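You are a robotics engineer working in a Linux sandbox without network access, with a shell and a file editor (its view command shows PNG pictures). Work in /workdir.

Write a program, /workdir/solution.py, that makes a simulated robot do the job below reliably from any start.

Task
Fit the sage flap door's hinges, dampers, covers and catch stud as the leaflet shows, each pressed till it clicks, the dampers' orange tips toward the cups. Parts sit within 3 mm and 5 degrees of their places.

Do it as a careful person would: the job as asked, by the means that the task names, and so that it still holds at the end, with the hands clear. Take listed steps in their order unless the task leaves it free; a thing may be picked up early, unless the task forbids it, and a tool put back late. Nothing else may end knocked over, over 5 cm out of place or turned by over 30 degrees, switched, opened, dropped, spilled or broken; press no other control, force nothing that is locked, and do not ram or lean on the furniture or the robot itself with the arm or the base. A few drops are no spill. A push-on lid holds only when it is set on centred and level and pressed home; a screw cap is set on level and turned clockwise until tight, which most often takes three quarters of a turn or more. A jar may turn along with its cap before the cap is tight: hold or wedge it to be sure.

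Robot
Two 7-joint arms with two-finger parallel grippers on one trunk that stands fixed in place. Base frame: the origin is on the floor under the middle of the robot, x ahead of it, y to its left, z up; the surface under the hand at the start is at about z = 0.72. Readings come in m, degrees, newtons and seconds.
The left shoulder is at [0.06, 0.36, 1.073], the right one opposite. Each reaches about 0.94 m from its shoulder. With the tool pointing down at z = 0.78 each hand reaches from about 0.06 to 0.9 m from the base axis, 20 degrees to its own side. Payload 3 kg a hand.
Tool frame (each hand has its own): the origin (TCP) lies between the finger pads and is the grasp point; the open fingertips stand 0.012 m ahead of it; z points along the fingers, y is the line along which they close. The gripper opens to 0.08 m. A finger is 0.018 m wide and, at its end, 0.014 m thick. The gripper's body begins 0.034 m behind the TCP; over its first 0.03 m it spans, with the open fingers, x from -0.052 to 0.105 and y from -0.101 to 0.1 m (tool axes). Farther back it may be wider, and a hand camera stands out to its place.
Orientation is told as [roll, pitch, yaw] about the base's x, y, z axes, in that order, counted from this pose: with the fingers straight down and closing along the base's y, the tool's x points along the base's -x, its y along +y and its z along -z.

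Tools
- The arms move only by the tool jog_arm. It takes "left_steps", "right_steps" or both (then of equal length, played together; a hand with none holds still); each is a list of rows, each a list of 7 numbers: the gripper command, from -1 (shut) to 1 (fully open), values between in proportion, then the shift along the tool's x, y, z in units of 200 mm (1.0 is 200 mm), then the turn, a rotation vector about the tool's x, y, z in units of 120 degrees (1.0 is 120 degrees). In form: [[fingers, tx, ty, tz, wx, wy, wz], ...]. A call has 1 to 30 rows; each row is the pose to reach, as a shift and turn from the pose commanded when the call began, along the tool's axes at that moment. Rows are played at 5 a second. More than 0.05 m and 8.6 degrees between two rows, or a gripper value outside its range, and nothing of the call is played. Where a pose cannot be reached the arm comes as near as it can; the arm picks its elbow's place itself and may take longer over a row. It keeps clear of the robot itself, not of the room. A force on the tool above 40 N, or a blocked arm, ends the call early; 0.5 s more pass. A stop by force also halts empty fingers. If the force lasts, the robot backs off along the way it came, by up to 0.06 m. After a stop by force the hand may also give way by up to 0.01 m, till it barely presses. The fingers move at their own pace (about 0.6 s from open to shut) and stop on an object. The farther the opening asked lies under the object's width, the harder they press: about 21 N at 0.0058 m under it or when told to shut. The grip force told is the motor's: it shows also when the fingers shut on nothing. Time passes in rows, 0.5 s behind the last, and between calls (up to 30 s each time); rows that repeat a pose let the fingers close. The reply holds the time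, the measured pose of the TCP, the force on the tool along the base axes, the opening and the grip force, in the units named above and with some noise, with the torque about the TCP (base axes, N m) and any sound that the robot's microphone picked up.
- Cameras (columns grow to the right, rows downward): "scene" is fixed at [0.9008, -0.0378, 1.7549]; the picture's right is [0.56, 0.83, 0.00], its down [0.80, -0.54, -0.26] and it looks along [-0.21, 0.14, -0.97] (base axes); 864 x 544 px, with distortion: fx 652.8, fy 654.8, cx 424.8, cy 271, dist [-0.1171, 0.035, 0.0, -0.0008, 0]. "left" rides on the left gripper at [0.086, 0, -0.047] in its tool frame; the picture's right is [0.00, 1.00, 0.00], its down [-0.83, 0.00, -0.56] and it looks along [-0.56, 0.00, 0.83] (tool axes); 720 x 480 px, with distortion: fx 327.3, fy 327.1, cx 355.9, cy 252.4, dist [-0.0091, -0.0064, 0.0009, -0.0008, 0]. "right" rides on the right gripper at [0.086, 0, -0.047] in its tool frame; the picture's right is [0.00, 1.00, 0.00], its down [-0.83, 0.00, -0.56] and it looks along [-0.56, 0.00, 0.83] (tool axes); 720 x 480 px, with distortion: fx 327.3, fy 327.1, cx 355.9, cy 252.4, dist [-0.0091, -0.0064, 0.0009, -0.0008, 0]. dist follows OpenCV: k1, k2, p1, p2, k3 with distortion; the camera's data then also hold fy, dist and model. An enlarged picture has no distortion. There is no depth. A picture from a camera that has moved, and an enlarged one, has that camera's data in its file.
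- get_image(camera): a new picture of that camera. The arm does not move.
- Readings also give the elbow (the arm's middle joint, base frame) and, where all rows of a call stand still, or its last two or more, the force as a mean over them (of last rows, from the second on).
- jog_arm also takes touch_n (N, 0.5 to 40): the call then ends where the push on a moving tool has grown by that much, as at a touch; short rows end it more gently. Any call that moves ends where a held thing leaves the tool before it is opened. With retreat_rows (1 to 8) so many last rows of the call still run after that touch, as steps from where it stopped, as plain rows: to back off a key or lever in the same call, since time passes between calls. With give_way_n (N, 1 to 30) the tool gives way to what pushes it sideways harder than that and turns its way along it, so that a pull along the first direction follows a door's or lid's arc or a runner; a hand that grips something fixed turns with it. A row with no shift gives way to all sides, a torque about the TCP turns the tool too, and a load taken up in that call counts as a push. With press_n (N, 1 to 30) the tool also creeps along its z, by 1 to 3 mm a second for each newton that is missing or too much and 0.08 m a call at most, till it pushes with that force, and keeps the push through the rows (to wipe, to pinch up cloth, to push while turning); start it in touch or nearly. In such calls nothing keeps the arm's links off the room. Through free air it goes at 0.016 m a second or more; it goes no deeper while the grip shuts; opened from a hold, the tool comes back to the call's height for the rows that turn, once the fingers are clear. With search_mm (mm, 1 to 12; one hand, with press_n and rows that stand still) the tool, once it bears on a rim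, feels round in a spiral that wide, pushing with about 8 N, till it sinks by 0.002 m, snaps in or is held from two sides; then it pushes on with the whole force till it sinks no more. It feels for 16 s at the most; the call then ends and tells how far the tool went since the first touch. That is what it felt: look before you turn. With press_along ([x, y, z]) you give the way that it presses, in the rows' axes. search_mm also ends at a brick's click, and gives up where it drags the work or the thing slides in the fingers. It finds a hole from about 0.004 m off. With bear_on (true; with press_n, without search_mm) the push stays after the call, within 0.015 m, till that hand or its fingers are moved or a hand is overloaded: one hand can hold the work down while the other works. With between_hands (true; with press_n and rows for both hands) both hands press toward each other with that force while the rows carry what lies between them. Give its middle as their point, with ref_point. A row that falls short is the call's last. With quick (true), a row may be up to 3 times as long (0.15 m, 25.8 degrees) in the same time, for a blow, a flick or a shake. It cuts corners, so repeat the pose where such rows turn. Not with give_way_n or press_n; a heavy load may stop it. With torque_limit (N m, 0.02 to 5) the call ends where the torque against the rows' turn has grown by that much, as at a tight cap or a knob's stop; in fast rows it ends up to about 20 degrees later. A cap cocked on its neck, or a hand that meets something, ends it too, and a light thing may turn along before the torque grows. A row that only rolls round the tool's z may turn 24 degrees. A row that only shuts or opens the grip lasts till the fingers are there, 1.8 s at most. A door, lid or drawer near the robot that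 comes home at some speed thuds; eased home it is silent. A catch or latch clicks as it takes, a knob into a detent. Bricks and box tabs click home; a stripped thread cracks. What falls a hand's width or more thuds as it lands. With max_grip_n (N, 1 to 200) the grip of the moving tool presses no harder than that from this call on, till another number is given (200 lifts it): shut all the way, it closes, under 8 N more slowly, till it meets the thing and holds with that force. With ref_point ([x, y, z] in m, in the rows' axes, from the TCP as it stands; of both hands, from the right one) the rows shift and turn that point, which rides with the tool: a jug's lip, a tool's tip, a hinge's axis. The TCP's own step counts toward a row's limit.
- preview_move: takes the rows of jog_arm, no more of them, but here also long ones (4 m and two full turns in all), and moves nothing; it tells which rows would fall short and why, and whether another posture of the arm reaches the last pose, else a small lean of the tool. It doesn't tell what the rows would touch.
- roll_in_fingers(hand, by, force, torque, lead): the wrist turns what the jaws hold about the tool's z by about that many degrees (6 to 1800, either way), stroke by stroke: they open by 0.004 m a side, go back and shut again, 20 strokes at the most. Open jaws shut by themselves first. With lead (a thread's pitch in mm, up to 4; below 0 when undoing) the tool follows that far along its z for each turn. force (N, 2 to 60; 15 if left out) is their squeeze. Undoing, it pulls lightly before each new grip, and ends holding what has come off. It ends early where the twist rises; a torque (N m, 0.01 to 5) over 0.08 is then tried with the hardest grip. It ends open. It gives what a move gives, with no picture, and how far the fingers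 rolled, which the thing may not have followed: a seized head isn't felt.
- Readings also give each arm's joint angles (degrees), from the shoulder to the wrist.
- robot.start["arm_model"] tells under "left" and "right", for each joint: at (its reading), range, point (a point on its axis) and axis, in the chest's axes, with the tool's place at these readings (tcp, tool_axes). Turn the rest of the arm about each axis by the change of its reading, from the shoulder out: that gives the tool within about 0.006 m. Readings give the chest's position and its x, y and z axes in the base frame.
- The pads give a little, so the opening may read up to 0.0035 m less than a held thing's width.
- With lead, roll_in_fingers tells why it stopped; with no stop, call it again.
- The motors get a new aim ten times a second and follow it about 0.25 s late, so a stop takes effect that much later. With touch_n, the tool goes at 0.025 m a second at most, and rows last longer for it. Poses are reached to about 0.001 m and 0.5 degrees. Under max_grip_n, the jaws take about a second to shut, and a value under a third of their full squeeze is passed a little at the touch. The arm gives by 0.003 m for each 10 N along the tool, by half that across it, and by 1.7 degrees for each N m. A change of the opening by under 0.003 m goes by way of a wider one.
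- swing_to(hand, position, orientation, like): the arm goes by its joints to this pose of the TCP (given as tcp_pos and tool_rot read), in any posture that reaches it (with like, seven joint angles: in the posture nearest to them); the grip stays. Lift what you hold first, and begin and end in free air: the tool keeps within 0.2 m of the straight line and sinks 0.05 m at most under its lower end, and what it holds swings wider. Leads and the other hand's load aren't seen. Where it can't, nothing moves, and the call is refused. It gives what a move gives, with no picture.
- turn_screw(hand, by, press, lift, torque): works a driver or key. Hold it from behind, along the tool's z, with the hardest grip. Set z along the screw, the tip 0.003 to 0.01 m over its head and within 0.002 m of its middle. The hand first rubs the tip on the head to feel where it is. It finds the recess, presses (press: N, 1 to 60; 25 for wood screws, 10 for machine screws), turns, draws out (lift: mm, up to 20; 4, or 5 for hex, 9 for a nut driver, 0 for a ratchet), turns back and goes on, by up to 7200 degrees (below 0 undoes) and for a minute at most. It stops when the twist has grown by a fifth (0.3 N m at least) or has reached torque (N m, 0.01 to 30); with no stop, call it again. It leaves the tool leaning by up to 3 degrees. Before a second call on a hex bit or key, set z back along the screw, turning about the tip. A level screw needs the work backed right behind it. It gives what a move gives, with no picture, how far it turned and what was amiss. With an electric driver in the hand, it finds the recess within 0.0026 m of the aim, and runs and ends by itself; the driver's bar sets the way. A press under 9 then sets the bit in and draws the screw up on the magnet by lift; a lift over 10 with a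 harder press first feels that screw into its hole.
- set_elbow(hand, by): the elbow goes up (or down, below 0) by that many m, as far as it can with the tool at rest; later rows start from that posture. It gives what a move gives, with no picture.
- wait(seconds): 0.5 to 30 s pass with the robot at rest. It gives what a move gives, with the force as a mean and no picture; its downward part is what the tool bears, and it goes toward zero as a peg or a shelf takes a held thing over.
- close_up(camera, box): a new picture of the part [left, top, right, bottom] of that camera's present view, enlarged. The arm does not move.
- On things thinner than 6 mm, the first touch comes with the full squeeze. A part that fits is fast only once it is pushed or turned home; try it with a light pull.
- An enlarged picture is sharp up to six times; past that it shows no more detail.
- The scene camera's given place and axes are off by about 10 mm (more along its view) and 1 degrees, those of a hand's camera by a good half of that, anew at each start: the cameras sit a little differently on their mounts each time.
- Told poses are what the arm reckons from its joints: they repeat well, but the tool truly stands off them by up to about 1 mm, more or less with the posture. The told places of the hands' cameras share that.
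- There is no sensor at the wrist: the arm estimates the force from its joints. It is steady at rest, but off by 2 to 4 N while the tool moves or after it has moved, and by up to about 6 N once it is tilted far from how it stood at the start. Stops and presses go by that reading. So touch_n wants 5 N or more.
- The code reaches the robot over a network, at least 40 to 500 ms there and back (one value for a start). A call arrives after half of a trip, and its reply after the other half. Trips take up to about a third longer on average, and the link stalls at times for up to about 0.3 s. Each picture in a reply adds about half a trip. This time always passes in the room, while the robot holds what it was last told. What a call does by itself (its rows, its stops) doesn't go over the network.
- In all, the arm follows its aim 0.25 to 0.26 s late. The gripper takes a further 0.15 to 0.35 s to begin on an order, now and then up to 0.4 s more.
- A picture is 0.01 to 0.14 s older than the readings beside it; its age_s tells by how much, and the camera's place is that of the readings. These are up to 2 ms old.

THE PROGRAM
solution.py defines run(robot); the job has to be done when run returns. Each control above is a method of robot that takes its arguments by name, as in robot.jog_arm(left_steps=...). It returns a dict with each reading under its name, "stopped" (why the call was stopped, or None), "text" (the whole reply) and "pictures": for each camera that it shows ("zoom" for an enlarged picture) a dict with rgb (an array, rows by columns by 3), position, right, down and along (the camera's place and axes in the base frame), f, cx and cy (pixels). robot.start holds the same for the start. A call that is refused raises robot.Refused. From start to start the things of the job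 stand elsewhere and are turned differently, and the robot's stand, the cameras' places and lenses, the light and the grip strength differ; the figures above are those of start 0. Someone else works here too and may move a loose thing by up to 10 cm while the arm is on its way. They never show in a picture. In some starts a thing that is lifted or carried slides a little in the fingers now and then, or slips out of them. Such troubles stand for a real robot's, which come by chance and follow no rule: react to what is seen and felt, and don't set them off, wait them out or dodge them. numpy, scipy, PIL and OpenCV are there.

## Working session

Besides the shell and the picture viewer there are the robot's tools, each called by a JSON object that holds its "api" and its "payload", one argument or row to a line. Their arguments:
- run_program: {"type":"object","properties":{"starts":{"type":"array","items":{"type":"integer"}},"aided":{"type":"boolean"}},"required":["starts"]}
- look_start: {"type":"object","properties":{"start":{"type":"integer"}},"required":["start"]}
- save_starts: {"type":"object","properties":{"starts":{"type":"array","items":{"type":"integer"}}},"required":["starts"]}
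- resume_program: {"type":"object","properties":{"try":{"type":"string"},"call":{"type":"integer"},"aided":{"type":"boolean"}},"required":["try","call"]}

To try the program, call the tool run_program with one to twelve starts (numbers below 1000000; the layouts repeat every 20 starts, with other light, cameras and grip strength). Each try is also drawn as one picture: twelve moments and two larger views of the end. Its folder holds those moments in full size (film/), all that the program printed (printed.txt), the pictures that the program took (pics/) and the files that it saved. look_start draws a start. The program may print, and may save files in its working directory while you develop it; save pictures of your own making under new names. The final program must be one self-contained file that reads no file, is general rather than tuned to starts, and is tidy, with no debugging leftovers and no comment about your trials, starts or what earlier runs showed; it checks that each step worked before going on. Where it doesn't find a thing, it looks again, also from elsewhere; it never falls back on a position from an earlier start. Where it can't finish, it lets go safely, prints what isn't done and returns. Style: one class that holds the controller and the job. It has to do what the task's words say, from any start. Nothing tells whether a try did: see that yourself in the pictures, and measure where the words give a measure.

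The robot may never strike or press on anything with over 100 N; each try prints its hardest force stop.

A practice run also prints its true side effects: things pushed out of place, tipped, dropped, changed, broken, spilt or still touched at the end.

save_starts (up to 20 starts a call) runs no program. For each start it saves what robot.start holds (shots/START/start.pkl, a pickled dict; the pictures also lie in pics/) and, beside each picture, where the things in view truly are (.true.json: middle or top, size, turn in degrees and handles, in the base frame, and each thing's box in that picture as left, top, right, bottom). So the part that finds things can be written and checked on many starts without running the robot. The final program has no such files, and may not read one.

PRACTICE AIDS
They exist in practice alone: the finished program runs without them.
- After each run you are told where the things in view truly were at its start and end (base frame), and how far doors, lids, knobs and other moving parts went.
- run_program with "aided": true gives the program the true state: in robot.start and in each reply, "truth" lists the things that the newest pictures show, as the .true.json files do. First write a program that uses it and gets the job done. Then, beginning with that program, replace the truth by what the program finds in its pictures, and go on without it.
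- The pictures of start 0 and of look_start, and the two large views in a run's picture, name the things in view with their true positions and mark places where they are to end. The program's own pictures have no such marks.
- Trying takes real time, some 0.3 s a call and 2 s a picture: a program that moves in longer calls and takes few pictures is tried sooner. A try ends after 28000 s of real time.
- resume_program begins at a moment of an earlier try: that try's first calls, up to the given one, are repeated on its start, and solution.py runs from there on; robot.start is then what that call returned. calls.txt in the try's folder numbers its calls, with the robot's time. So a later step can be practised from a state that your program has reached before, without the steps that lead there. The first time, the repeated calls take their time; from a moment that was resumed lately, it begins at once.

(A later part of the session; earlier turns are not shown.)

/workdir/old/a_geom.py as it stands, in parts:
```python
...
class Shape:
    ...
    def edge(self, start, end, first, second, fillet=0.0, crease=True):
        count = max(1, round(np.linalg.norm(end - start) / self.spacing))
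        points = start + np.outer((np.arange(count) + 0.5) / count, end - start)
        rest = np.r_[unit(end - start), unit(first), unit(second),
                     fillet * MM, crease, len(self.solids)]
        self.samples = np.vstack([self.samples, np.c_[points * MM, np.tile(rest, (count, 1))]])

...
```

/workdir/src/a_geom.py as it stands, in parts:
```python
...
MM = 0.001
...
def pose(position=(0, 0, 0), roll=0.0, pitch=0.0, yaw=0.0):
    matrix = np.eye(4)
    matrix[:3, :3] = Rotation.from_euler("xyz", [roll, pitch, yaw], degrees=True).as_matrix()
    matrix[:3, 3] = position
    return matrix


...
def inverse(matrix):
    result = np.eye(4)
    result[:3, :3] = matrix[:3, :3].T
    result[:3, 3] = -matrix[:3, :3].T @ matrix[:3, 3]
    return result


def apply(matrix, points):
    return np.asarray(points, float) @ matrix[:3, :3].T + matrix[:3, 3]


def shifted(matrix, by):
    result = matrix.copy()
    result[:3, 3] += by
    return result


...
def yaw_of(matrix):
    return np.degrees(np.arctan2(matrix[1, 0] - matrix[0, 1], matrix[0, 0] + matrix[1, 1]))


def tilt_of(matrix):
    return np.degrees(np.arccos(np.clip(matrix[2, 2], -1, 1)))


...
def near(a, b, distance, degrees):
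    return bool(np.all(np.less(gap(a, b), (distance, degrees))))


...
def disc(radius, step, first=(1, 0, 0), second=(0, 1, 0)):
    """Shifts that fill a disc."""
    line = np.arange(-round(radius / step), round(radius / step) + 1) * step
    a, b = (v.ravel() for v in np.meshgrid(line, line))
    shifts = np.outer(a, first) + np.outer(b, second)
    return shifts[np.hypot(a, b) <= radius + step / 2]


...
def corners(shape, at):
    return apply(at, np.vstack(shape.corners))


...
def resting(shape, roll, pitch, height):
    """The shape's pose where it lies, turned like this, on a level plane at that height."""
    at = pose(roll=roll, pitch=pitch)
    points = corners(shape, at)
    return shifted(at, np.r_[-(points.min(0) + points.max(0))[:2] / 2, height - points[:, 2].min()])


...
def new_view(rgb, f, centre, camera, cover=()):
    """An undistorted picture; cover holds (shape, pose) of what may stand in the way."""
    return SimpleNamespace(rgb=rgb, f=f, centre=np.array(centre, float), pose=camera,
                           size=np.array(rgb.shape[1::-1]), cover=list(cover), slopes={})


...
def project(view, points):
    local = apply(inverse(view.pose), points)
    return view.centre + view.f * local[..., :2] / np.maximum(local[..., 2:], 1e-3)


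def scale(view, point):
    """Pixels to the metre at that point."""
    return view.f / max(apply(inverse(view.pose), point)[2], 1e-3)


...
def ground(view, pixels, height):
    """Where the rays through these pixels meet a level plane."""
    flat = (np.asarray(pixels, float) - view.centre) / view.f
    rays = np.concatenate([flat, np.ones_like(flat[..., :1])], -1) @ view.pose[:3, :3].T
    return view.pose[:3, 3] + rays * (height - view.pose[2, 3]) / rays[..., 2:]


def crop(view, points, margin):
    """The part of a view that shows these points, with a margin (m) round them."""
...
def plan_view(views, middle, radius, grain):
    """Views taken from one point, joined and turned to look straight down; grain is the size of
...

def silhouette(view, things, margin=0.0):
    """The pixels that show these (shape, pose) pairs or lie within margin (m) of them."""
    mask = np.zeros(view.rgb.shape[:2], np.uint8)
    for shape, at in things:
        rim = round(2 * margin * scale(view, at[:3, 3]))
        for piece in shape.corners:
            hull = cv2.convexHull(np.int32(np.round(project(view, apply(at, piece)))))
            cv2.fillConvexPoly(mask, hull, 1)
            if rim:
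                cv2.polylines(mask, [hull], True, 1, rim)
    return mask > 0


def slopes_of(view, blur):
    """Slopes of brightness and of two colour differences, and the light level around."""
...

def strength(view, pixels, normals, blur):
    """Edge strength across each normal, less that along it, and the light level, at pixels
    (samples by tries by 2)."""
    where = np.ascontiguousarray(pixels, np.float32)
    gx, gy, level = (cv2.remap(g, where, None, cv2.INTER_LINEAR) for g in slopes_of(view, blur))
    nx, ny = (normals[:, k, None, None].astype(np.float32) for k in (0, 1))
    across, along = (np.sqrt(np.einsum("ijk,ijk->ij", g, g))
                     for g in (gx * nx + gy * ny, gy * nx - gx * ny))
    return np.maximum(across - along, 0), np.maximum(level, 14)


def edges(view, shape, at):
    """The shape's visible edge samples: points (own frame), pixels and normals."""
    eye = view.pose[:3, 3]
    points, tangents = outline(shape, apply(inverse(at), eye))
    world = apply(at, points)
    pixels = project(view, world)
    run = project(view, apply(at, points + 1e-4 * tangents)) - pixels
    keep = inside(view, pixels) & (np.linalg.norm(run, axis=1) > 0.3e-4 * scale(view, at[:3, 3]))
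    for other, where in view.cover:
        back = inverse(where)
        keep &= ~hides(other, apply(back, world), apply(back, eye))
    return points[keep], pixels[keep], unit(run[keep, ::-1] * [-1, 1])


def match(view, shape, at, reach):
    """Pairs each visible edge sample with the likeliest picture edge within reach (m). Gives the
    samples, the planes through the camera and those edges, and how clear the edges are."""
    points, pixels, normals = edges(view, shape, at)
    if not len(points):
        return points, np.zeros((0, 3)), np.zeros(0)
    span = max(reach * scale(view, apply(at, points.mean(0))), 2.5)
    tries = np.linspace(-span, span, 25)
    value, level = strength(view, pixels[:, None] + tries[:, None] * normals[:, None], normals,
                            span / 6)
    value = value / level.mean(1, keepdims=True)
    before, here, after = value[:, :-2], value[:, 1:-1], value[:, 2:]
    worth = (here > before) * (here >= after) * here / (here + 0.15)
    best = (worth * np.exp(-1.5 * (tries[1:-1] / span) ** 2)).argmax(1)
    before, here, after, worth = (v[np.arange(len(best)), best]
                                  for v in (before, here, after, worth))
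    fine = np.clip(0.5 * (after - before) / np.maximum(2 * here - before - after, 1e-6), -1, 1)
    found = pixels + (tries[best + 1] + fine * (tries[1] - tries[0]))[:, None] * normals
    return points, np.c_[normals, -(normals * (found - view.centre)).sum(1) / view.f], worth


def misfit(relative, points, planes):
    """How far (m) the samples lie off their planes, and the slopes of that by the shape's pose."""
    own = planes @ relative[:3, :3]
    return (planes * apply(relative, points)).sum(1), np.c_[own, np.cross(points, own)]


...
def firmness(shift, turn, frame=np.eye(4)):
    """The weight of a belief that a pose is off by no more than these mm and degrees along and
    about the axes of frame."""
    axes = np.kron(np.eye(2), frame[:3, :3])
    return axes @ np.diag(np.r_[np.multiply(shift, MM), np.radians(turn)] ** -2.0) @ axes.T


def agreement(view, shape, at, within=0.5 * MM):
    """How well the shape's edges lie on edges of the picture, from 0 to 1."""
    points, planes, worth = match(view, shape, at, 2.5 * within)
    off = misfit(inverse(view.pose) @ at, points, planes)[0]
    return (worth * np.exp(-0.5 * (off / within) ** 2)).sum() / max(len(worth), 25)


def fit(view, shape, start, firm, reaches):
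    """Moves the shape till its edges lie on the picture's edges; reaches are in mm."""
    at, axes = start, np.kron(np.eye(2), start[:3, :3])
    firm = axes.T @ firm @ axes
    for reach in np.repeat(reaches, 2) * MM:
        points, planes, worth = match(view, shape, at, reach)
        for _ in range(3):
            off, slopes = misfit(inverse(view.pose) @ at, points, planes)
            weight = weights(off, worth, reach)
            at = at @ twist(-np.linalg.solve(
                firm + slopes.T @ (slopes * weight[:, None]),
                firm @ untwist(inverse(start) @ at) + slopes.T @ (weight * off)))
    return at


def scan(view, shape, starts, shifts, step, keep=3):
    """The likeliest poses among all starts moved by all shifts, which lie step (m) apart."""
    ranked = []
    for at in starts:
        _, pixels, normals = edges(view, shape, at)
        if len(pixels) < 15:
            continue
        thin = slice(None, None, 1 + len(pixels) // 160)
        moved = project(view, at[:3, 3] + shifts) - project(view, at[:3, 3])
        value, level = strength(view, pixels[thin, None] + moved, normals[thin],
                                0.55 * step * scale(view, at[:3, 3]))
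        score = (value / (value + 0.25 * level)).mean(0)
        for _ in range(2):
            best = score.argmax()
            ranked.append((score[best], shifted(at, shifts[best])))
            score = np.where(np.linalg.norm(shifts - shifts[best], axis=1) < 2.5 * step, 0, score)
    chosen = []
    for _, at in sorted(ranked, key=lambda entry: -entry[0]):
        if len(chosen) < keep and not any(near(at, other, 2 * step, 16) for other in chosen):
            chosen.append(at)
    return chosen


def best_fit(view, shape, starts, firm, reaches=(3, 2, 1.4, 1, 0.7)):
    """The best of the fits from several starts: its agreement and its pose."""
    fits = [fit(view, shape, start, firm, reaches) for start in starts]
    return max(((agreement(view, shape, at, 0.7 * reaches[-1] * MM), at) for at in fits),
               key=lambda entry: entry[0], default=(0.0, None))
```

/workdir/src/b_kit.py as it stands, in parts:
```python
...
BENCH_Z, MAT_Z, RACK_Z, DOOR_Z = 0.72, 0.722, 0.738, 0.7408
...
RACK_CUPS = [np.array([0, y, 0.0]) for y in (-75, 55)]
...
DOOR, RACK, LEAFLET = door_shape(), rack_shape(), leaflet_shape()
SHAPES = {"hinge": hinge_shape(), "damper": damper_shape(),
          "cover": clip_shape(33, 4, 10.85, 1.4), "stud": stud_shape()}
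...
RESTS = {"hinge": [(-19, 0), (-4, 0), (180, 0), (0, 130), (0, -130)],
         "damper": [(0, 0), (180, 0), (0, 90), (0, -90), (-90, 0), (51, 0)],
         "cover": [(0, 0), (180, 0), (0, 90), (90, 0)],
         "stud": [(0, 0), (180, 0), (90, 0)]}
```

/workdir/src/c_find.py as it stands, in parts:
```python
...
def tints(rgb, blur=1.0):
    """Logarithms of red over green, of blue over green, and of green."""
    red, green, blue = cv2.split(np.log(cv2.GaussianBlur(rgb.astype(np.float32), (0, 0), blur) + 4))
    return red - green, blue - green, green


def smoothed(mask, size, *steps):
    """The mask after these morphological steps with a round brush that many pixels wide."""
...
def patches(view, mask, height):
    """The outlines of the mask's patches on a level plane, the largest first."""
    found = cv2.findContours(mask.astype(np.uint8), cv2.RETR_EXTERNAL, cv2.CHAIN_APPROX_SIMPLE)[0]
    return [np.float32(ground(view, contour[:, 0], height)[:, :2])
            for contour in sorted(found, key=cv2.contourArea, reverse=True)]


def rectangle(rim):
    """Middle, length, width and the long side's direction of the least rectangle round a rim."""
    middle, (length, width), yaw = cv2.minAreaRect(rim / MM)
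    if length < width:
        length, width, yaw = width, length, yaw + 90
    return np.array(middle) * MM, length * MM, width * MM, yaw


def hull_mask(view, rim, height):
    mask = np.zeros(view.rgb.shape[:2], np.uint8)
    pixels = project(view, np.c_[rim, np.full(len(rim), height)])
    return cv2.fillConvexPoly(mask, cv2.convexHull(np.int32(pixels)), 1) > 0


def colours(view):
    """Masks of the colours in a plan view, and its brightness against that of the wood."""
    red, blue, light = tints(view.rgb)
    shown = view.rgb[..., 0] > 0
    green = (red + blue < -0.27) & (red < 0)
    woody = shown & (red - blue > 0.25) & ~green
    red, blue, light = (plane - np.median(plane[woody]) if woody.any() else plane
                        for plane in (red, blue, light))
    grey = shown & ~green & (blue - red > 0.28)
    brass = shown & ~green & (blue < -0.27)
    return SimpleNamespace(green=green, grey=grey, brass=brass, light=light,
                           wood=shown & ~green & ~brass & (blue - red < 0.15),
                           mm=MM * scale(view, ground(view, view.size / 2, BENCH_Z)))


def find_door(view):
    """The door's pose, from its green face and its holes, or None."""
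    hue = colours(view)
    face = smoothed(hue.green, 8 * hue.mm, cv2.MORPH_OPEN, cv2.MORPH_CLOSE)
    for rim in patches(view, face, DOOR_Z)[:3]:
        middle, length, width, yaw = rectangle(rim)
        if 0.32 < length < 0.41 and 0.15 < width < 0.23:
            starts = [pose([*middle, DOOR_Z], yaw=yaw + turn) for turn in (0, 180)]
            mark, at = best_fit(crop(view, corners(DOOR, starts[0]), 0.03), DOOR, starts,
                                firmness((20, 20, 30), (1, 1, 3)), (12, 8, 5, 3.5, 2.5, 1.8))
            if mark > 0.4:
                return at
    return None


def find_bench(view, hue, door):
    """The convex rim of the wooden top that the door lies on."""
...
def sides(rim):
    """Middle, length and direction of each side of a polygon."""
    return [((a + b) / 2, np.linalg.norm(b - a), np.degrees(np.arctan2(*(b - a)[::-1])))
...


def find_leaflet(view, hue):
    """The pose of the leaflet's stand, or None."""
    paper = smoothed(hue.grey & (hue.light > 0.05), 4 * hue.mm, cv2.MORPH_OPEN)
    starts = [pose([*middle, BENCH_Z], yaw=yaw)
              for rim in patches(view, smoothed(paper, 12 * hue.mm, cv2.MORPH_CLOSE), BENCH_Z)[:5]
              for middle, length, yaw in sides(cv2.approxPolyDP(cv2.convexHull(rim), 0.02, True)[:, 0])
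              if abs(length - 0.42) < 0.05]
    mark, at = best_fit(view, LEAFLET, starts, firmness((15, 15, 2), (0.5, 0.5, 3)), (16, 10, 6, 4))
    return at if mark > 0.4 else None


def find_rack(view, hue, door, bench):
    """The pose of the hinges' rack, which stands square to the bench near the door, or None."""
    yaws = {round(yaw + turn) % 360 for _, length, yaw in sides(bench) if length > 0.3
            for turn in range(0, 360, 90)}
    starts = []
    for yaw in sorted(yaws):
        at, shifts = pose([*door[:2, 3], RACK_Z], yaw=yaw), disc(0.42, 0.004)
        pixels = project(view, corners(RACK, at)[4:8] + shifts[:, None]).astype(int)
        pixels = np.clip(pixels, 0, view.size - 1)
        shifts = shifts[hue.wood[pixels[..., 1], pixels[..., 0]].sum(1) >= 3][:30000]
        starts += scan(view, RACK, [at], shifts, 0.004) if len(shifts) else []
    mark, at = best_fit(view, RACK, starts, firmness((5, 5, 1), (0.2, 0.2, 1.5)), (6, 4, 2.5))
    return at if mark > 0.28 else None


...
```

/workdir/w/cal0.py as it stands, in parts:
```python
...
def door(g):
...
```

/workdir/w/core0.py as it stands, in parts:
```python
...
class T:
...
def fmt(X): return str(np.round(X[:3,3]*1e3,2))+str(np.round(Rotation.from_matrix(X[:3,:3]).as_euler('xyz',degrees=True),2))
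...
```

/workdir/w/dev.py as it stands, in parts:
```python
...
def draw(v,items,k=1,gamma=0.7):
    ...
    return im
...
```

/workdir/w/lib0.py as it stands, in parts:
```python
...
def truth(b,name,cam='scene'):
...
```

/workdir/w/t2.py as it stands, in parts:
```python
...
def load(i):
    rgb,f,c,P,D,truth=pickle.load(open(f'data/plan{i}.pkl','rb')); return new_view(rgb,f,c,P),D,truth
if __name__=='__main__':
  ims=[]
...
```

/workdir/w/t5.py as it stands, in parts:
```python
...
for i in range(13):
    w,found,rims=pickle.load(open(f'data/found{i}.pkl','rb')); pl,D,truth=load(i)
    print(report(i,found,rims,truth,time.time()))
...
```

```bash
cd /workdir; python3 - <<'E'
s=open('src/a_geom.py').read()
a=s.index('def strength'); b=s.index('def edges(')
s=s[:a]+'''def crispness(gx, gy, nx, ny):
    """The slope across a normal, less that along it."""
    across, along = (np.sqrt(np.einsum("...k,...k->...", g, g))
                     for g in (gx * nx + gy * ny, gy * nx - gx * ny))
    return np.maximum(across - along, 0)


def edge_maps(view, blur):
    """For each of twelve normals, a thinned map of how much each place looks like such an edge."""
    thin = max(1, int(blur))
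    if thin not in view.maps:
        gx, gy, level = (plane[::thin, ::thin] for plane in slopes_of(view, blur))
        values = [crispness(gx, gy, np.float32(np.cos(angle)), np.float32(np.sin(angle)))
                  for angle in np.arange(12) * np.pi / 12]
        view.maps[thin] = np.array([np.pad(v / (v + 0.25 * level), (0, 1)) for v in values])
    return view.maps[thin], thin


'''+s[b:]
s=s.replace("slopes={})","slopes={}, maps={})")
s=s.replace('''    value, level = strength(view, pixels[:, None] + tries[:, None] * normals[:, None], normals,
                            span / 6)
    value = value / level.mean(1, keepdims=True)
''','''    where = np.float32(pixels[:, None] + tries[:, None] * normals[:, None])
    gx, gy, level = (cv2.remap(plane, where, None, cv2.INTER_LINEAR)
                     for plane in slopes_of(view, span / 6))
    value = crispness(gx, gy, *np.float32(normals.T[..., None, None]))
    value = value / np.maximum(level.mean(1, keepdims=True), 14)
''')
a=s.index('def scan'); b=s.index('def best_fit')
s=s[:a]+'''def scan(view, shape, starts, shifts, step):
    """Scores and poses of the best places for each start among shifts that lie step (m) apart."""
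    ranked = []
    for at in starts:
        _, pixels, normals = edges(view, shape, at)
        if len(pixels) < 15:
            continue
        some = np.linspace(0, len(pixels) - 1, min(len(pixels), 150)).astype(int)
        maps, thin = edge_maps(view, 0.55 * step * scale(view, at[:3, 3]))
        moved = project(view, at[:3, 3] + shifts) - project(view, at[:3, 3])
        column, row = (np.clip(np.int32(np.rint(np.float32(pixels[some, k, None] / thin)
                                                + np.float32(moved[:, k] / thin))),
                               -1, maps.shape[2 - k] - 1) for k in (0, 1))
        normal = np.rint(np.arctan2(*normals[some].T[::-1]) * 12 / np.pi).astype(int) % 12
        score = maps[normal[:, None], row, column].mean(0)
        for _ in range(2):
            best = score.argmax()
            ranked.append((score[best], shifted(at, shifts[best])))
            score[np.linalg.norm(shifts - shifts[best], axis=1) < 2.5 * step] = 0
    return ranked


def leading(ranked, count, step):
    """The best poses of a scan that aren't much the same."""
    chosen = []
    for _, at in sorted(ranked, key=lambda entry: -entry[0]):
        if not any(near(at, other, 2 * step, 16) for other in chosen):
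            chosen.append(at)
            if len(chosen) == count:
                break
    return chosen


'''+s[b:]
open('src/a_geom.py','w').write(s)
s=open('src/c_find.py').read()
s=s[:s.index('def find_rack')]+'''def sampled(view, mask, points):
    pixels = np.clip(project(view, points), 0, view.size - 1).astype(int)
    return mask[pixels[..., 1], pixels[..., 0]]


def find_rack(view, hue, door, bench):
    """The pose of the hinges' rack, which stands square to the bench near the door, or None."""
    ranked, shifts = [], disc(0.42, 0.004)
    for yaw in {round(yaw + turn) % 360 for _, length, yaw in sides(bench) if length > 0.3
                for turn in range(0, 360, 90)}:
        at = pose([*door[:2, 3], RACK_Z], yaw=yaw)
        wooden = sampled(view, hue.wood, corners(RACK, at)[4:8] + shifts[:, None]).sum(1) >= 3
        ranked += scan(view, RACK, [at], shifts[wooden], 0.004) if wooden.any() else []
    mark, at = best_fit(view, RACK, leading(ranked, 4, 0.004), firmness((5, 5, 1), (0.2, 0.2, 1.5)),
                        (6, 4, 2.5))
    return at if mark > 0.28 else None


def board_under(boards, points):
    """The height of what lies under each point: one of these (shape, pose) boards or the bench."""
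    heights = np.full(len(points), (BENCH_Z + MAT_Z) / 2)
    for shape, at in boards:
        within = np.abs(apply(inverse(at), points)[:, :2]) < shape.corners[0].max(0)[:2]
        heights[within.all(1)] = at[2, 3]
    return heights


def colour_of(hue, kind):
    """The pixels that have the colour of this kind of part."""
    low, high = {"damper": (-1.3, 0.1), "cover": (-9, -0.8)}.get(kind, (-9, 9))
    return hue.brass if kind == "stud" else hue.grey & (hue.light > low) & (hue.light < high)


def find_kind(view, hue, free, boards, kind, rests):
    """Marks and poses of what looks like this kind of part in the free pixels, the best first."""
    shape, step = SHAPES[kind], (3 if kind == "hinge" else 2) * MM
    colour = colour_of(hue, kind) & free
    dense = cv2.blur(np.float32(colour), (round(11 * hue.mm),) * 2) > (0.4 if kind == "stud" else 0.6)
    stride = max(1, round(step / MM * hue.mm))
    pixels = stride * np.argwhere(dense[::stride, ::stride])[:, ::-1]
    heights = board_under(boards, ground(view, pixels, DOOR_Z))
    places = ground(view, pixels, heights[:, None] + (0.022 if kind == "hinge" else 0.016))
    places[:, 2] = heights
    cells, cell_of = np.unique(np.floor(places / [0.09, 0.09, 0.005]), axis=0, return_inverse=True)
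    found = []
    for rest in rests:
        lying = resting(shape, *rest, 0)
        yaws = [0] if kind == "stud" and rest[0] != 90 else range(0, 360, 8 if kind == "hinge" else 12)
        ranked = []
        for here in (places[cell_of == cell] for cell in range(len(cells))):
            starts = [pose(here.mean(0), yaw=yaw) @ lying for yaw in yaws]
            ranked += scan(view, shape, starts, here - here.mean(0), step)
        found += leading(ranked, 14, step)
    if kind == "hinge":
        found += [at @ pose(cup * MM) for board, at in boards if board is RACK for cup in RACK_CUPS]
    marked = []
    for start in found:
        part = crop(view, corners(shape, start), 0.012)
        mark, at = best_fit(part, shape, [start], firmness((3, 3, 1.5), (3, 3, 6)), (3, 2, 1.4, 1))
        rows, columns = np.nonzero(silhouette(part, [(shape, at)]))
        left, top = np.rint(view.centre - part.centre).astype(int)
        share = colour[rows + top, columns + left].sum() / max(len(rows), 1)
        marked.append((mark * min(1, share / (0.45 if kind == "stud" else 0.65)), at))
    return sorted(marked, key=lambda entry: -entry[0])
'''
open('src/c_find.py','w').write(s)
E
cat > w/t4.py <<'E'
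from t2 import *
from multiprocessing import Pool
cv2.setNumThreads(1)
def mid(kind,at): c=corners(SHAPES[kind],np.eye(4)); return apply(at,(c.min(0)+c.max(0))/2)
def one(i):
    t0=time.time(); pl,D,truth=load(i); p2=plan_view([pl],np.r_[D[:2,3],BENCH_Z],0.56,0.0014); hue=colours(p2)
    w=SimpleNamespace(door=D,bench=find_bench(p2,hue,D),leaflet=find_leaflet(p2,hue)); w.rack=find_rack(p2,hue,D,w.bench)
    hue=colours(pl); free=hull_mask(pl,w.bench,BENCH_Z)&~silhouette(pl,[(LEAFLET,w.leaflet)],.003)
    found=[(m,k,at) for k in SHAPES for m,at in find_kind(pl,hue,free,[(DOOR,D),(RACK,w.rack)],k,RESTS[k][:2 if k in('hinge','stud') else 1])]
    found.sort(key=lambda f:-f[0])
    pickle.dump((w,found),open(f'data/found{i}.pkl','wb'))
    return report(i,found,truth,t0)
def report(i,found,truth,t0):
    o=[]; rest=list(found)
    for x in truth[1:8]:
        kind=[k for k in SHAPES if k in x['name']][0]
        here=[f for f in found if np.linalg.norm(mid(f[1],f[2])[:2]-x['centre'][:2])<(0.05 if kind=='hinge' else 0.02)]
        rest=[f for f in rest if not any(f is h for h in here)]
        def right(f): return f[1]==kind and np.linalg.norm(mid(f[1],f[2])[:2]-x['centre'][:2])<0.008 and abs(tilt_of(f[2])-x['tilt'])<12 and (kind=='stud' or abs((yaw_of(f[2])-x['yaw']+(90 if kind=='cover' else 180))%(180 if kind=='cover' else 360)-(90 if kind=='cover' else 180))<6)
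        g=max([f[0] for f in here if right(f)],default=0); b=max([f for f in here if not right(f)],default=(0,'-',np.eye(4)),key=lambda f:f[0])
        o.append('%s%2d/%2d%s%s'%(kind[0],g*100,b[0]*100,b[1][0],'!' if g<b[0] or g<.35 else ' '))
    return '%2d '%i+' '.join(o)+' else '+' '.join('%s%2d'%(k[0],100*max([f[0] for f in rest if f[1]==k],default=0)) for k in SHAPES)+' %.0fs'%(time.time()-t0)
if __name__=='__main__':
    for r in Pool(2).imap(one,[int(a) for a in sys.argv[1:]] or range(20)): print(r,flush=True)
E
OMP_NUM_THREADS=1 OPENBLAS_NUM_THREADS=1 timeout 500 python3 w/t4.py
```

```text
 0 h45/27h  d51/37d  c61/ 0-  h49/31h  d53/40d  c66/18c  s61/44s  else h20 d 0 c25 s31 11s
 1 h53/47h  d54/41d  c60/ 0-  h56/47h  d57/41d  c57/41d  s51/38s  else h21 d34 c48 s30 11s
 2 h50/34h  d54/40d  c57/31c  h49/31h  d58/44d  c42/25c  s60/46s  else h25 d13 c34 s37 13s
 3 h51/36h  d57/45d  c56/22d  h51/38h  d60/43d  c63/15d  s60/46s  else h20 d35 c42 s 0 11s
 4 h43/37h  d55/38d  c62/ 0-  h49/40h  d55/ 0-  c62/ 0-  s61/45s  else h25 d41 c57 s36 14s
 5 h52/35h  d64/46d  c63/ 0-  h64/55h  d62/44d  c59/ 0-  s46/36s  else h28 d40 c51 s41 13s
 6 h 0/50h! d55/41d  c64/ 0-  h52/35h  d55/ 0-  c54/36d  s16/60s! else h26 d27 c46 s43 12s
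 7 h44/29h  d40/29d  c57/18d  h45/29h  d56/40d  c60/ 0-  s55/33s  else h25 d30 c34 s26 11s
 8 h51/37h  d61/48d  c61/ 0-  h50/33h  d61/48d  c66/ 0-  s60/42s  else h30 d39 c56 s32 11s
 9 h44/32h  d55/36d  c48/ 0-  h50/34h  d57/44d  c63/ 0-  s54/41s  else h27 d31 c46 s50 12s
10 h43/32h  d58/44d  c68/19d  h49/43c  d56/ 0-  c62/ 0-  s62/45s  else h18 d35 c52 s23 10s
11 h46/32h  d60/48d  c52/ 0-  h48/35h  d61/42d  c67/45d  s61/45s  else h23 d39 c41 s 0 10s
12 h48/31h  d60/45d  c54/ 0-  h48/34h  d59/46d  c61/ 0-  s62/47s  else h26 d37 c41 s 8 11s
13 h49/29h  d59/46d  c68/ 0-  h54/34h  d61/43d  c56/ 0-  s54/39s  else h23 d46 c63 s 0 11s
14 h45/26h  d54/38d  c58/22c  h46/31h  d54/ 0-  c49/ 0-  s52/37s  else h28 d27 c48 s40 11s
15 h46/31h  d54/37d  c60/33d  h50/36h  d61/47d  c69/51d  s57/42s  else h24 d 0 c46 s35 11s
16 h50/42h  d50/ 0-  c57/ 0-  h51/42h  d59/44d  c62/30c  s53/38s  else h25 d20 c40 s48 12s
17 h45/32h  d57/42d  c44/30d  h51/32h  d50/34d  c53/23d  s44/31s  else h19 d 0 c46 s34 9s
18 h43/26h  d55/38d  c56/ 0-  h44/28h  d45/ 0-  c48/ 0-  s55/42s  else h30 d36 c42 s51 17s
19 h49/32h  d52/26d  c66/44d  h50/32h  d54/42d  c49/34d  s57/32s  else h24 d27 c40 s43 12s
```

```bash
cd /workdir; cat > w/t5.py <<'E'
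from t4 import *
ims=[]
def tile(pl,f,txt):
    c=mid(f[1],f[2]); v=crop(pl,np.array([c]),0.06 if f[1]=='hinge' else 0.04); k=300/max(v.size)
    v=new_view(cv2.resize(v.rgb,None,fx=k,fy=k,interpolation=cv2.INTER_CUBIC),v.f*k,(v.centre+.5)*k-.5,v.pose)
    im=np.zeros((300,300,3),np.uint8); d=draw(v,[(SHAPES[f[1]],f[2])],0.7)[:300,:300]; im[:d.shape[0],:d.shape[1]]=d; cv2.putText(im,txt+' %s %.2f'%(f[1],f[0]),(3,18),0,.6,(0,0,255),2); ims.append(im)
for i,k in((13,'cover'),(4,'cover'),(8,'cover'),(10,'cover'),(1,'cover'),(13,'damper'),(18,'stud'),(9,'stud'),(16,'stud')):
    w,found=pickle.load(open(f'data/found{i}.pkl','rb')); pl,D,truth=load(i)
    f=[f for f in found if f[1]==k and min(np.linalg.norm(mid(k,f[2])[:2]-x['centre'][:2]) for x in truth[1:8])>0.05][0]; tile(pl,f,str(i))
w,found=pickle.load(open(f'data/found6.pkl','rb')); pl,D,truth=load(6)
for x in (truth[1],truth[4],truth[7]):
    f=[f for f in found if np.linalg.norm(mid(f[1],f[2])[:2]-x['centre'][:2])<0.04][0]; tile(pl,f,'6'); print(x['centre'],x['yaw'],x['tilt'],x['size'],mid(f[1],f[2])*1e3,fmt(f[2]))
cv2.imwrite('w/a.png',np.vstack([np.hstack(ims[k:k+6]) for k in (0,6)]))
E
python3 w/t5.py
```

```text
[0.438, 0.2, 0.738] -122.0 3 [0.062, 0.096, 0.038] [444.83 195.1  755.23] [418.6 211.5 750.7][  -5.7    0.3 -122. ]
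[0.512, 0.29, 0.733] 70.0 19 [0.062, 0.096, 0.038] [512.31 289.23 734.65] [541.7 278.6 736.9][-18.2   1.4  70.1]
[0.266, 0.037, 0.73] -80.0 180 [0.018, 0.018, 0.02] [270.87  35.77 731.14] [270.9  35.8 730.1][-0.2  0.1  0.6]
```

View /workdir/w/a.png

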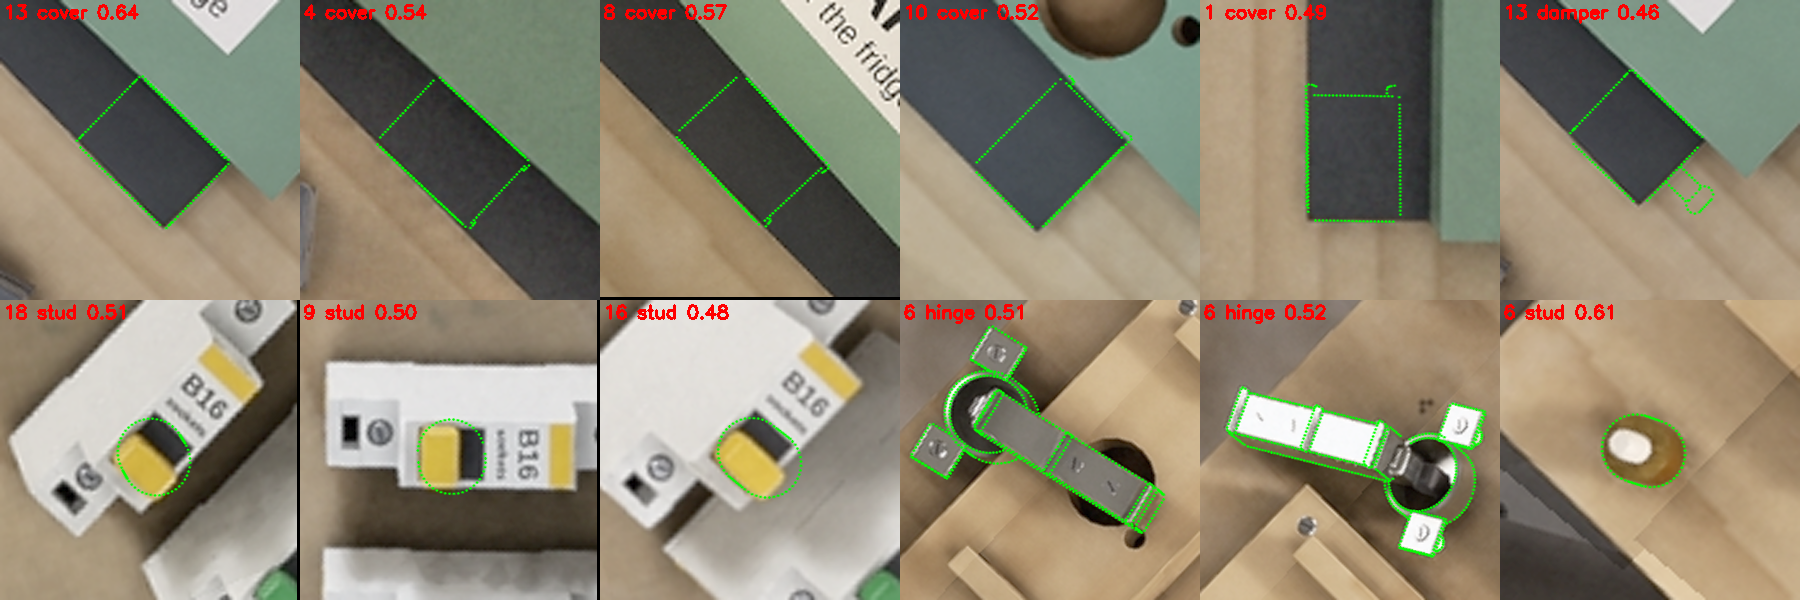

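```bash
cd /workdir; python3 - <<'E'
s=open('src/a_geom.py').read()
a=s.index('def agreement'); b=s.index('def fit(')
s=s[:a]+'''def agreement(view, shape, at, within=0.5 * MM, closed=False):
    """How well the shape's edges lie on edges of the picture, from 0 to 1. With closed, the mark
    falls where one whole side has no edge under it."""
    points, planes, worth = match(view, shape, at, 2.5 * within)
    off = misfit(inverse(view.pose) @ at, points, planes)[0]
    support = worth * np.exp(-0.5 * (off / within) ** 2)
    mark = support.sum() / max(len(support), 25)
    if closed and len(support):
        pixels = project(view, apply(at, points))
        facing = planes[:, :2] * np.sign((planes[:, :2] * (pixels - pixels.mean(0))).sum(1))[:, None]
        angles = np.arange(8) * np.pi / 4
        flanks = (facing @ [np.cos(angles), np.sin(angles)]).T > 0.85
        mark *= min([1] + [support[flank].mean() / 0.25 for flank in flanks if flank.sum() > 12])
    return mark


'''+s[b:]
s=s.replace('''def silhouette(view, things''','''def piece_hull(view, piece, at):
    return cv2.convexHull(np.int32(np.round(project(view, apply(at, piece)))))


def silhouette(view, things''').replace("hull = cv2.convexHull(np.int32(np.round(project(view, apply(at, piece)))))\n            cv2","hull = piece_hull(view, piece, at)\n            cv2")
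open('src/a_geom.py','w').write(s)
s=open('src/b_kit.py').read()
s+='''
# The colour of each piece of a part, where it tells anything.
PAINT = {"hinge": ["grey"] + [None] * 9, "damper": ["slate", "slate", "slate", None, "orange"],
         "cover": ["black"] * 3, "stud": ["brass", "pale"]}
'''
open('src/b_kit.py','w').write(s)
s=open('src/c_find.py').read()
a=s.index('def colours'); b=s.index('def find_door')
s=s[:a]+'''def colours(view):
    """Masks of the colours in a view of the bench, judged against the wood's own colour."""
    red, blue, light = tints(view.rgb)
    shown = view.rgb[..., 0] > 0
    green = (red + blue < -0.27) & (red < 0.03) & (blue - red > -0.3)
    woody = shown & (red - blue > 0.25) & ~green
    red, blue, light = (plane - np.median(plane[woody]) if woody.any() else plane
                        for plane in (red, blue, light))
    grey, brass = shown & ~green & (blue - red > 0.28), shown & ~green & (blue < -0.27)
    return SimpleNamespace(
        shown=shown, green=green, grey=grey, brass=brass, orange=red > 0.17,
        wood=shown & ~green & ~brass & (blue - red < 0.15), white=grey & (light > 0.05),
        pale=shown & (blue > 0.08) & (light > -0.7), slate=grey & (light > -1.4) & (light < 0.2),
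        black=grey & (light < -0.7), mm=MM * scale(view, ground(view, view.size / 2, BENCH_Z)))


'''+s[b:]
s=s.replace("hue.grey & (hue.light > 0.05), 4","hue.white, 4")
s=s[:s.index('def colour_of')]+'''def colour_match(view, hue, kind, at):
    """How well the pieces of a part at that pose have their colours, from 0 to 1."""
    shape, paints = SHAPES[kind], PAINT[kind]
    part = crop(view, corners(shape, at), MM)
    left, top = np.rint(view.centre - part.centre).astype(int)
    window = np.s_[top:top + part.size[1], left:left + part.size[0]]
    pieces = np.full(part.rgb.shape[:2], -1, np.int16)
    distances = [np.linalg.norm(apply(at, piece.mean(0)) - view.pose[:3, 3]) for piece in shape.corners]
    for piece in np.argsort(distances)[::-1]:
        cv2.fillConvexPoly(pieces, piece_hull(part, shape.corners[piece], at), int(piece))
    pieces[silhouette(part, view.cover)] = -1
    match = 1.0 if (pieces >= 0).any() else 0.0
    for paint in set(paints) - {None}:
        mask = np.isin(pieces, [piece for piece, own in enumerate(paints) if own == paint])
        if mask.sum() > 12 * (MM * scale(view, at[:3, 3])) ** 2:
            share = getattr(hue, paint)[window][mask].mean()
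            if paint == "brass":
                share *= max(0, 1 - 4 * (hue.grey & hue.pale)[window][mask].mean())
            match *= min(1, share / (0.6 if paint == paints[0] else 0.25))
    return match


def find_kind(view, hue, free, boards, kind, rests):
    """Marks and poses of what looks like this kind of part in the free pixels."""
    shape, step = SHAPES[kind], (3 if kind == "hinge" else 2) * MM
    colour = np.float32(getattr(hue, PAINT[kind][0]) & free)
    dense = cv2.blur(colour, (round(13 * hue.mm),) * 2) > (0.25 if kind == "stud" else 0.55)
    stride = max(1, round(step / MM * hue.mm))
    pixels = stride * np.argwhere(dense[::stride, ::stride])[:, ::-1]
    starts = []
    if kind == "hinge":
        starts = [at @ pose(cup * MM) for board, at in boards if board is RACK for cup in RACK_CUPS]
        boards = [(board, at) for board, at in boards if board is not RACK]
    heights = board_under(boards, ground(view, pixels, DOOR_Z + 0.01))
    for rest in rests:
        lying = resting(shape, *rest, 0)
        places = ground(view, pixels, heights[:, None] + apply(lying, shape.corners[0].mean(0))[2])
        places[:, 2] = heights
        cells, cell_of = np.unique(places // [0.09, 0.09, 0.005], axis=0, return_inverse=True)
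        yaws = range(0, 1 if kind == "stud" and rest[0] != 90 else 360, 8 if kind == "hinge" else 12)
        ranked = []
        for here in (places[cell_of == cell] for cell in range(len(cells))):
            ranked += scan(view, shape, [pose(here.mean(0), yaw=yaw) @ lying for yaw in yaws],
                           here - here.mean(0), step)
        starts += leading(ranked, 20 if rest == RESTS[kind][0] else 8, step)
    marked = []
    for start in starts:
        part = crop(view, corners(shape, start), 0.012)
        at = fit(part, shape, start, firmness((3, 3, 1.5), (3, 3, 6)), (3, 2, 1.4, 1))
        marked.append((agreement(part, shape, at, 0.7 * MM, closed=True)
                       * colour_match(view, hue, kind, at), at))
    return marked


def find_clutter(view, hue, free):
    """The rims of the light or green things, other than specks, in the free pixels."""
    things = smoothed((hue.white | hue.green) & free, 3 * hue.mm, cv2.MORPH_OPEN)
    rims = patches(view, smoothed(things, 8 * hue.mm, cv2.MORPH_CLOSE), BENCH_Z)
    return [cv2.convexHull(rim)[:, 0] for rim in rims if rectangle(rim)[1] > 0.03]
'''
open('src/c_find.py','w').write(s)
s=open('w/t4.py').read()
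s=s.replace("""    found=[(m,k,at) for k in SHAPES for m,at in find_kind(pl,hue,free,[(DOOR,D),(RACK,w.rack)],k,RESTS[k][:2 if k in('hinge','stud') else 1])]
""","""    found=[]
    for k in SHAPES:
        f=sorted(find_kind(pl,hue,free,[(DOOR,D),(RACK,w.rack)],k,RESTS[k][:NR[k]]),key=lambda f:-f[0]); found+=[(m,k,at) for m,at in f]
        if k=='hinge':
            free&=~silhouette(pl,[(SHAPES[k],at) for m,at in f if m>.38],.003)
            w.clutter=find_clutter(pl,hue,free&~silhouette(pl,[(DOOR,D)],.004))
            for r in w.clutter: free&=~hull_mask(pl,r,BENCH_Z)
""").replace("def mid(","import os\nNR=dict(hinge=9,damper=9,cover=9,stud=9) if os.environ.get('ALL') else dict(hinge=2,damper=1,cover=1,stud=3)\ndef mid(")
open('w/t4.py','w').write(s)
E
python3 -c "
import sys; sys.path.insert(0,'w')
from dev import *
print({k:len(s.corners) for k,s in SHAPES.items()})"; OMP_NUM_THREADS=1 OPENBLAS_NUM_THREADS=1 ALL=1 timeout 560 python3 w/t4.py
```

```text
{'hinge': 10, 'damper': 5, 'cover': 3, 'stud': 2}
 0 h48/19h  d51/14d  c61/48c  h51/23h  d53/33d  c66/44c  s62/ 1s  else h 3 d 0 c 4 s31 49s
 1 h53/48h  d54/36d  c60/46c  h56/46h  d57/44d  c57/13c  s51/ 5s  else h 3 d 9 c13 s 0 39s
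 2 h50/37h  d54/39d  c57/43c  h49/22h  d58/40d  c42/ 3c  s60/ 0s  else h10 d 0 c11 s25 51s
 3 h51/27h  d57/35d  c56/38c  h51/25h  d60/41d  c63/43c  s60/ 0s  else h 7 d 0 c40 s 0 42s
 4 h50/40h  d55/38d  c62/46c  h50/19h  d55/ 0-  c62/25c  s61/ 4s  else h16 d 0 c36 s28 46s
 5 h52/47h  d64/48d  c23/43c! h64/47h  d62/46d  c29/39c! s46/10s  else h 7 d 0 c36 s13 56s
 6 h52/18h  d55/43d  c64/56c  h52/23h  d55/ 0d  c54/51c  s65/ 9s  else h15 d 0 c63 s31 48s
 7 h47/16h  d52/ 0d  c57/35c  h47/25h  d56/38d  c60/40c  s55/ 4s  else h16 d 1 c21 s26 47s
 8 h51/23h  d61/29d  c61/ 5c  h50/30h  d61/24d  c66/51c  s60/ 0s  else h14 d 0 c47 s23 54s
 9 h44/17h  d55/ 0d  c10/36c! h51/14h  d57/38d  c63/41c  s54/ 0s  else h12 d 0 c13 s17 41s
10 h47/16h  d58/32d  c69/32d  h49/23h  d56/36d  c62/38c  s62/ 3s  else h 8 d 0 c11 s15 45s
11 h46/20h  d60/46d  c52/45c  h48/31h  d61/33d  c67/47c  s61/22s  else h 9 d 0 c 6 s 0 47s
12 h48/27h  d60/ 7d  c54/ 4c  h48/29h  d59/37d  c62/ 2c  s61/ 0s  else h 8 d 0 c17 s 9 45s
13 h50/23h  d59/ 0d  c68/49c  h55/41h  d60/35d  c56/33c  s54/ 0s  else h11 d 0 c 1 s 0 56s
14 h37/16h  d54/15d  c60/46c  h46/23h  d54/ 0d  c49/ 0d  s52/ 0s  else h 8 d 0 c24 s29 58s
15 h46/24h  d54/33d  c59/13c  h50/18h  d61/39d  c69/48c  s58/ 6s  else h 9 d 0 c 4 s 6 52s
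16 h50/38h  d50/ 0-  c57/31c  h51/36h  d59/40d  c63/51c  s53/ 0s  else h 3 d 0 c34 s13 53s
17 h45/19h  d57/21d  c50/ 5c  h51/21h  d50/38d  c52/36c  s37/33s  else h 9 d 0 c10 s 3 38s
18 h43/12h  d56/37d  c59/38c  h43/11h  d45/ 1d  c48/10c  s57/ 5c  else h37 d 0 c20 s22 70s
19 h49/20h  d52/14d  c66/30c  h50/23h  d54/31d  c51/39c  s57/ 1s  else h15 d 0 c53 s 8 56s
```

```bash
cd /workdir; cat > w/t5.py <<'E'
from t4 import *
ims=[]
def tile(pl,f,txt):
    c=mid(f[1],f[2]); v=crop(pl,np.array([c]),0.06 if f[1]=='hinge' else 0.04); k=300/max(v.size)
    v=new_view(cv2.resize(v.rgb,None,fx=k,fy=k,interpolation=cv2.INTER_CUBIC),v.f*k,(v.centre+.5)*k-.5,v.pose)
    im=np.zeros((300,300,3),np.uint8); d=draw(v,[(SHAPES[f[1]],f[2])],0.7)[:300,:300]; im[:d.shape[0],:d.shape[1]]=d; cv2.putText(im,txt+' %s %.2f'%(f[1],f[0]),(3,18),0,.6,(0,0,255),2); ims.append(im)
for i,k in((3,'cover'),(6,'cover'),(8,'cover'),(19,'cover'),(4,'cover'),(18,'hinge'),(0,'stud')):
    w,found=pickle.load(open(f'data/found{i}.pkl','rb')); pl,D,truth=load(i)
    f=[f for f in found if f[1]==k and min(np.linalg.norm(mid(k,f[2])[:2]-x['centre'][:2]) for x in truth[1:8])>0.05][0]; tile(pl,f,str(i))
for i,j in((5,3),(5,6),(9,3),(17,7),(14,1)):
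    w,found=pickle.load(open(f'data/found{i}.pkl','rb')); pl,D,truth=load(i); x=truth[j]
    f=[f for f in found if np.linalg.norm(mid(f[1],f[2])[:2]-x['centre'][:2])<0.02 and f[1] in x['name'] and tilt_of(f[2])<20][0]; tile(pl,f,'T%d'%i); print(agreement(pl,SHAPES[f[1]],f[2],.0007),agreement(pl,SHAPES[f[1]],f[2],.0007,True),colour_match(pl,colours(pl),f[1],f[2]))
cv2.imwrite('w/a.png',np.vstack([np.hstack(ims[k:k+6]) for k in (0,6)]))
E
python3 w/t5.py
```

```text
0.630941847988803 0.23914277036794548 1.0
0.5949189309608485 0.29371349219663323 1.0
0.4563486633380418 0.10080780818845661 1.0
0.3915864316929319 0.3915864316929319 0.96175070160502
0.45179820523945885 0.37330816226563623 1.0
```

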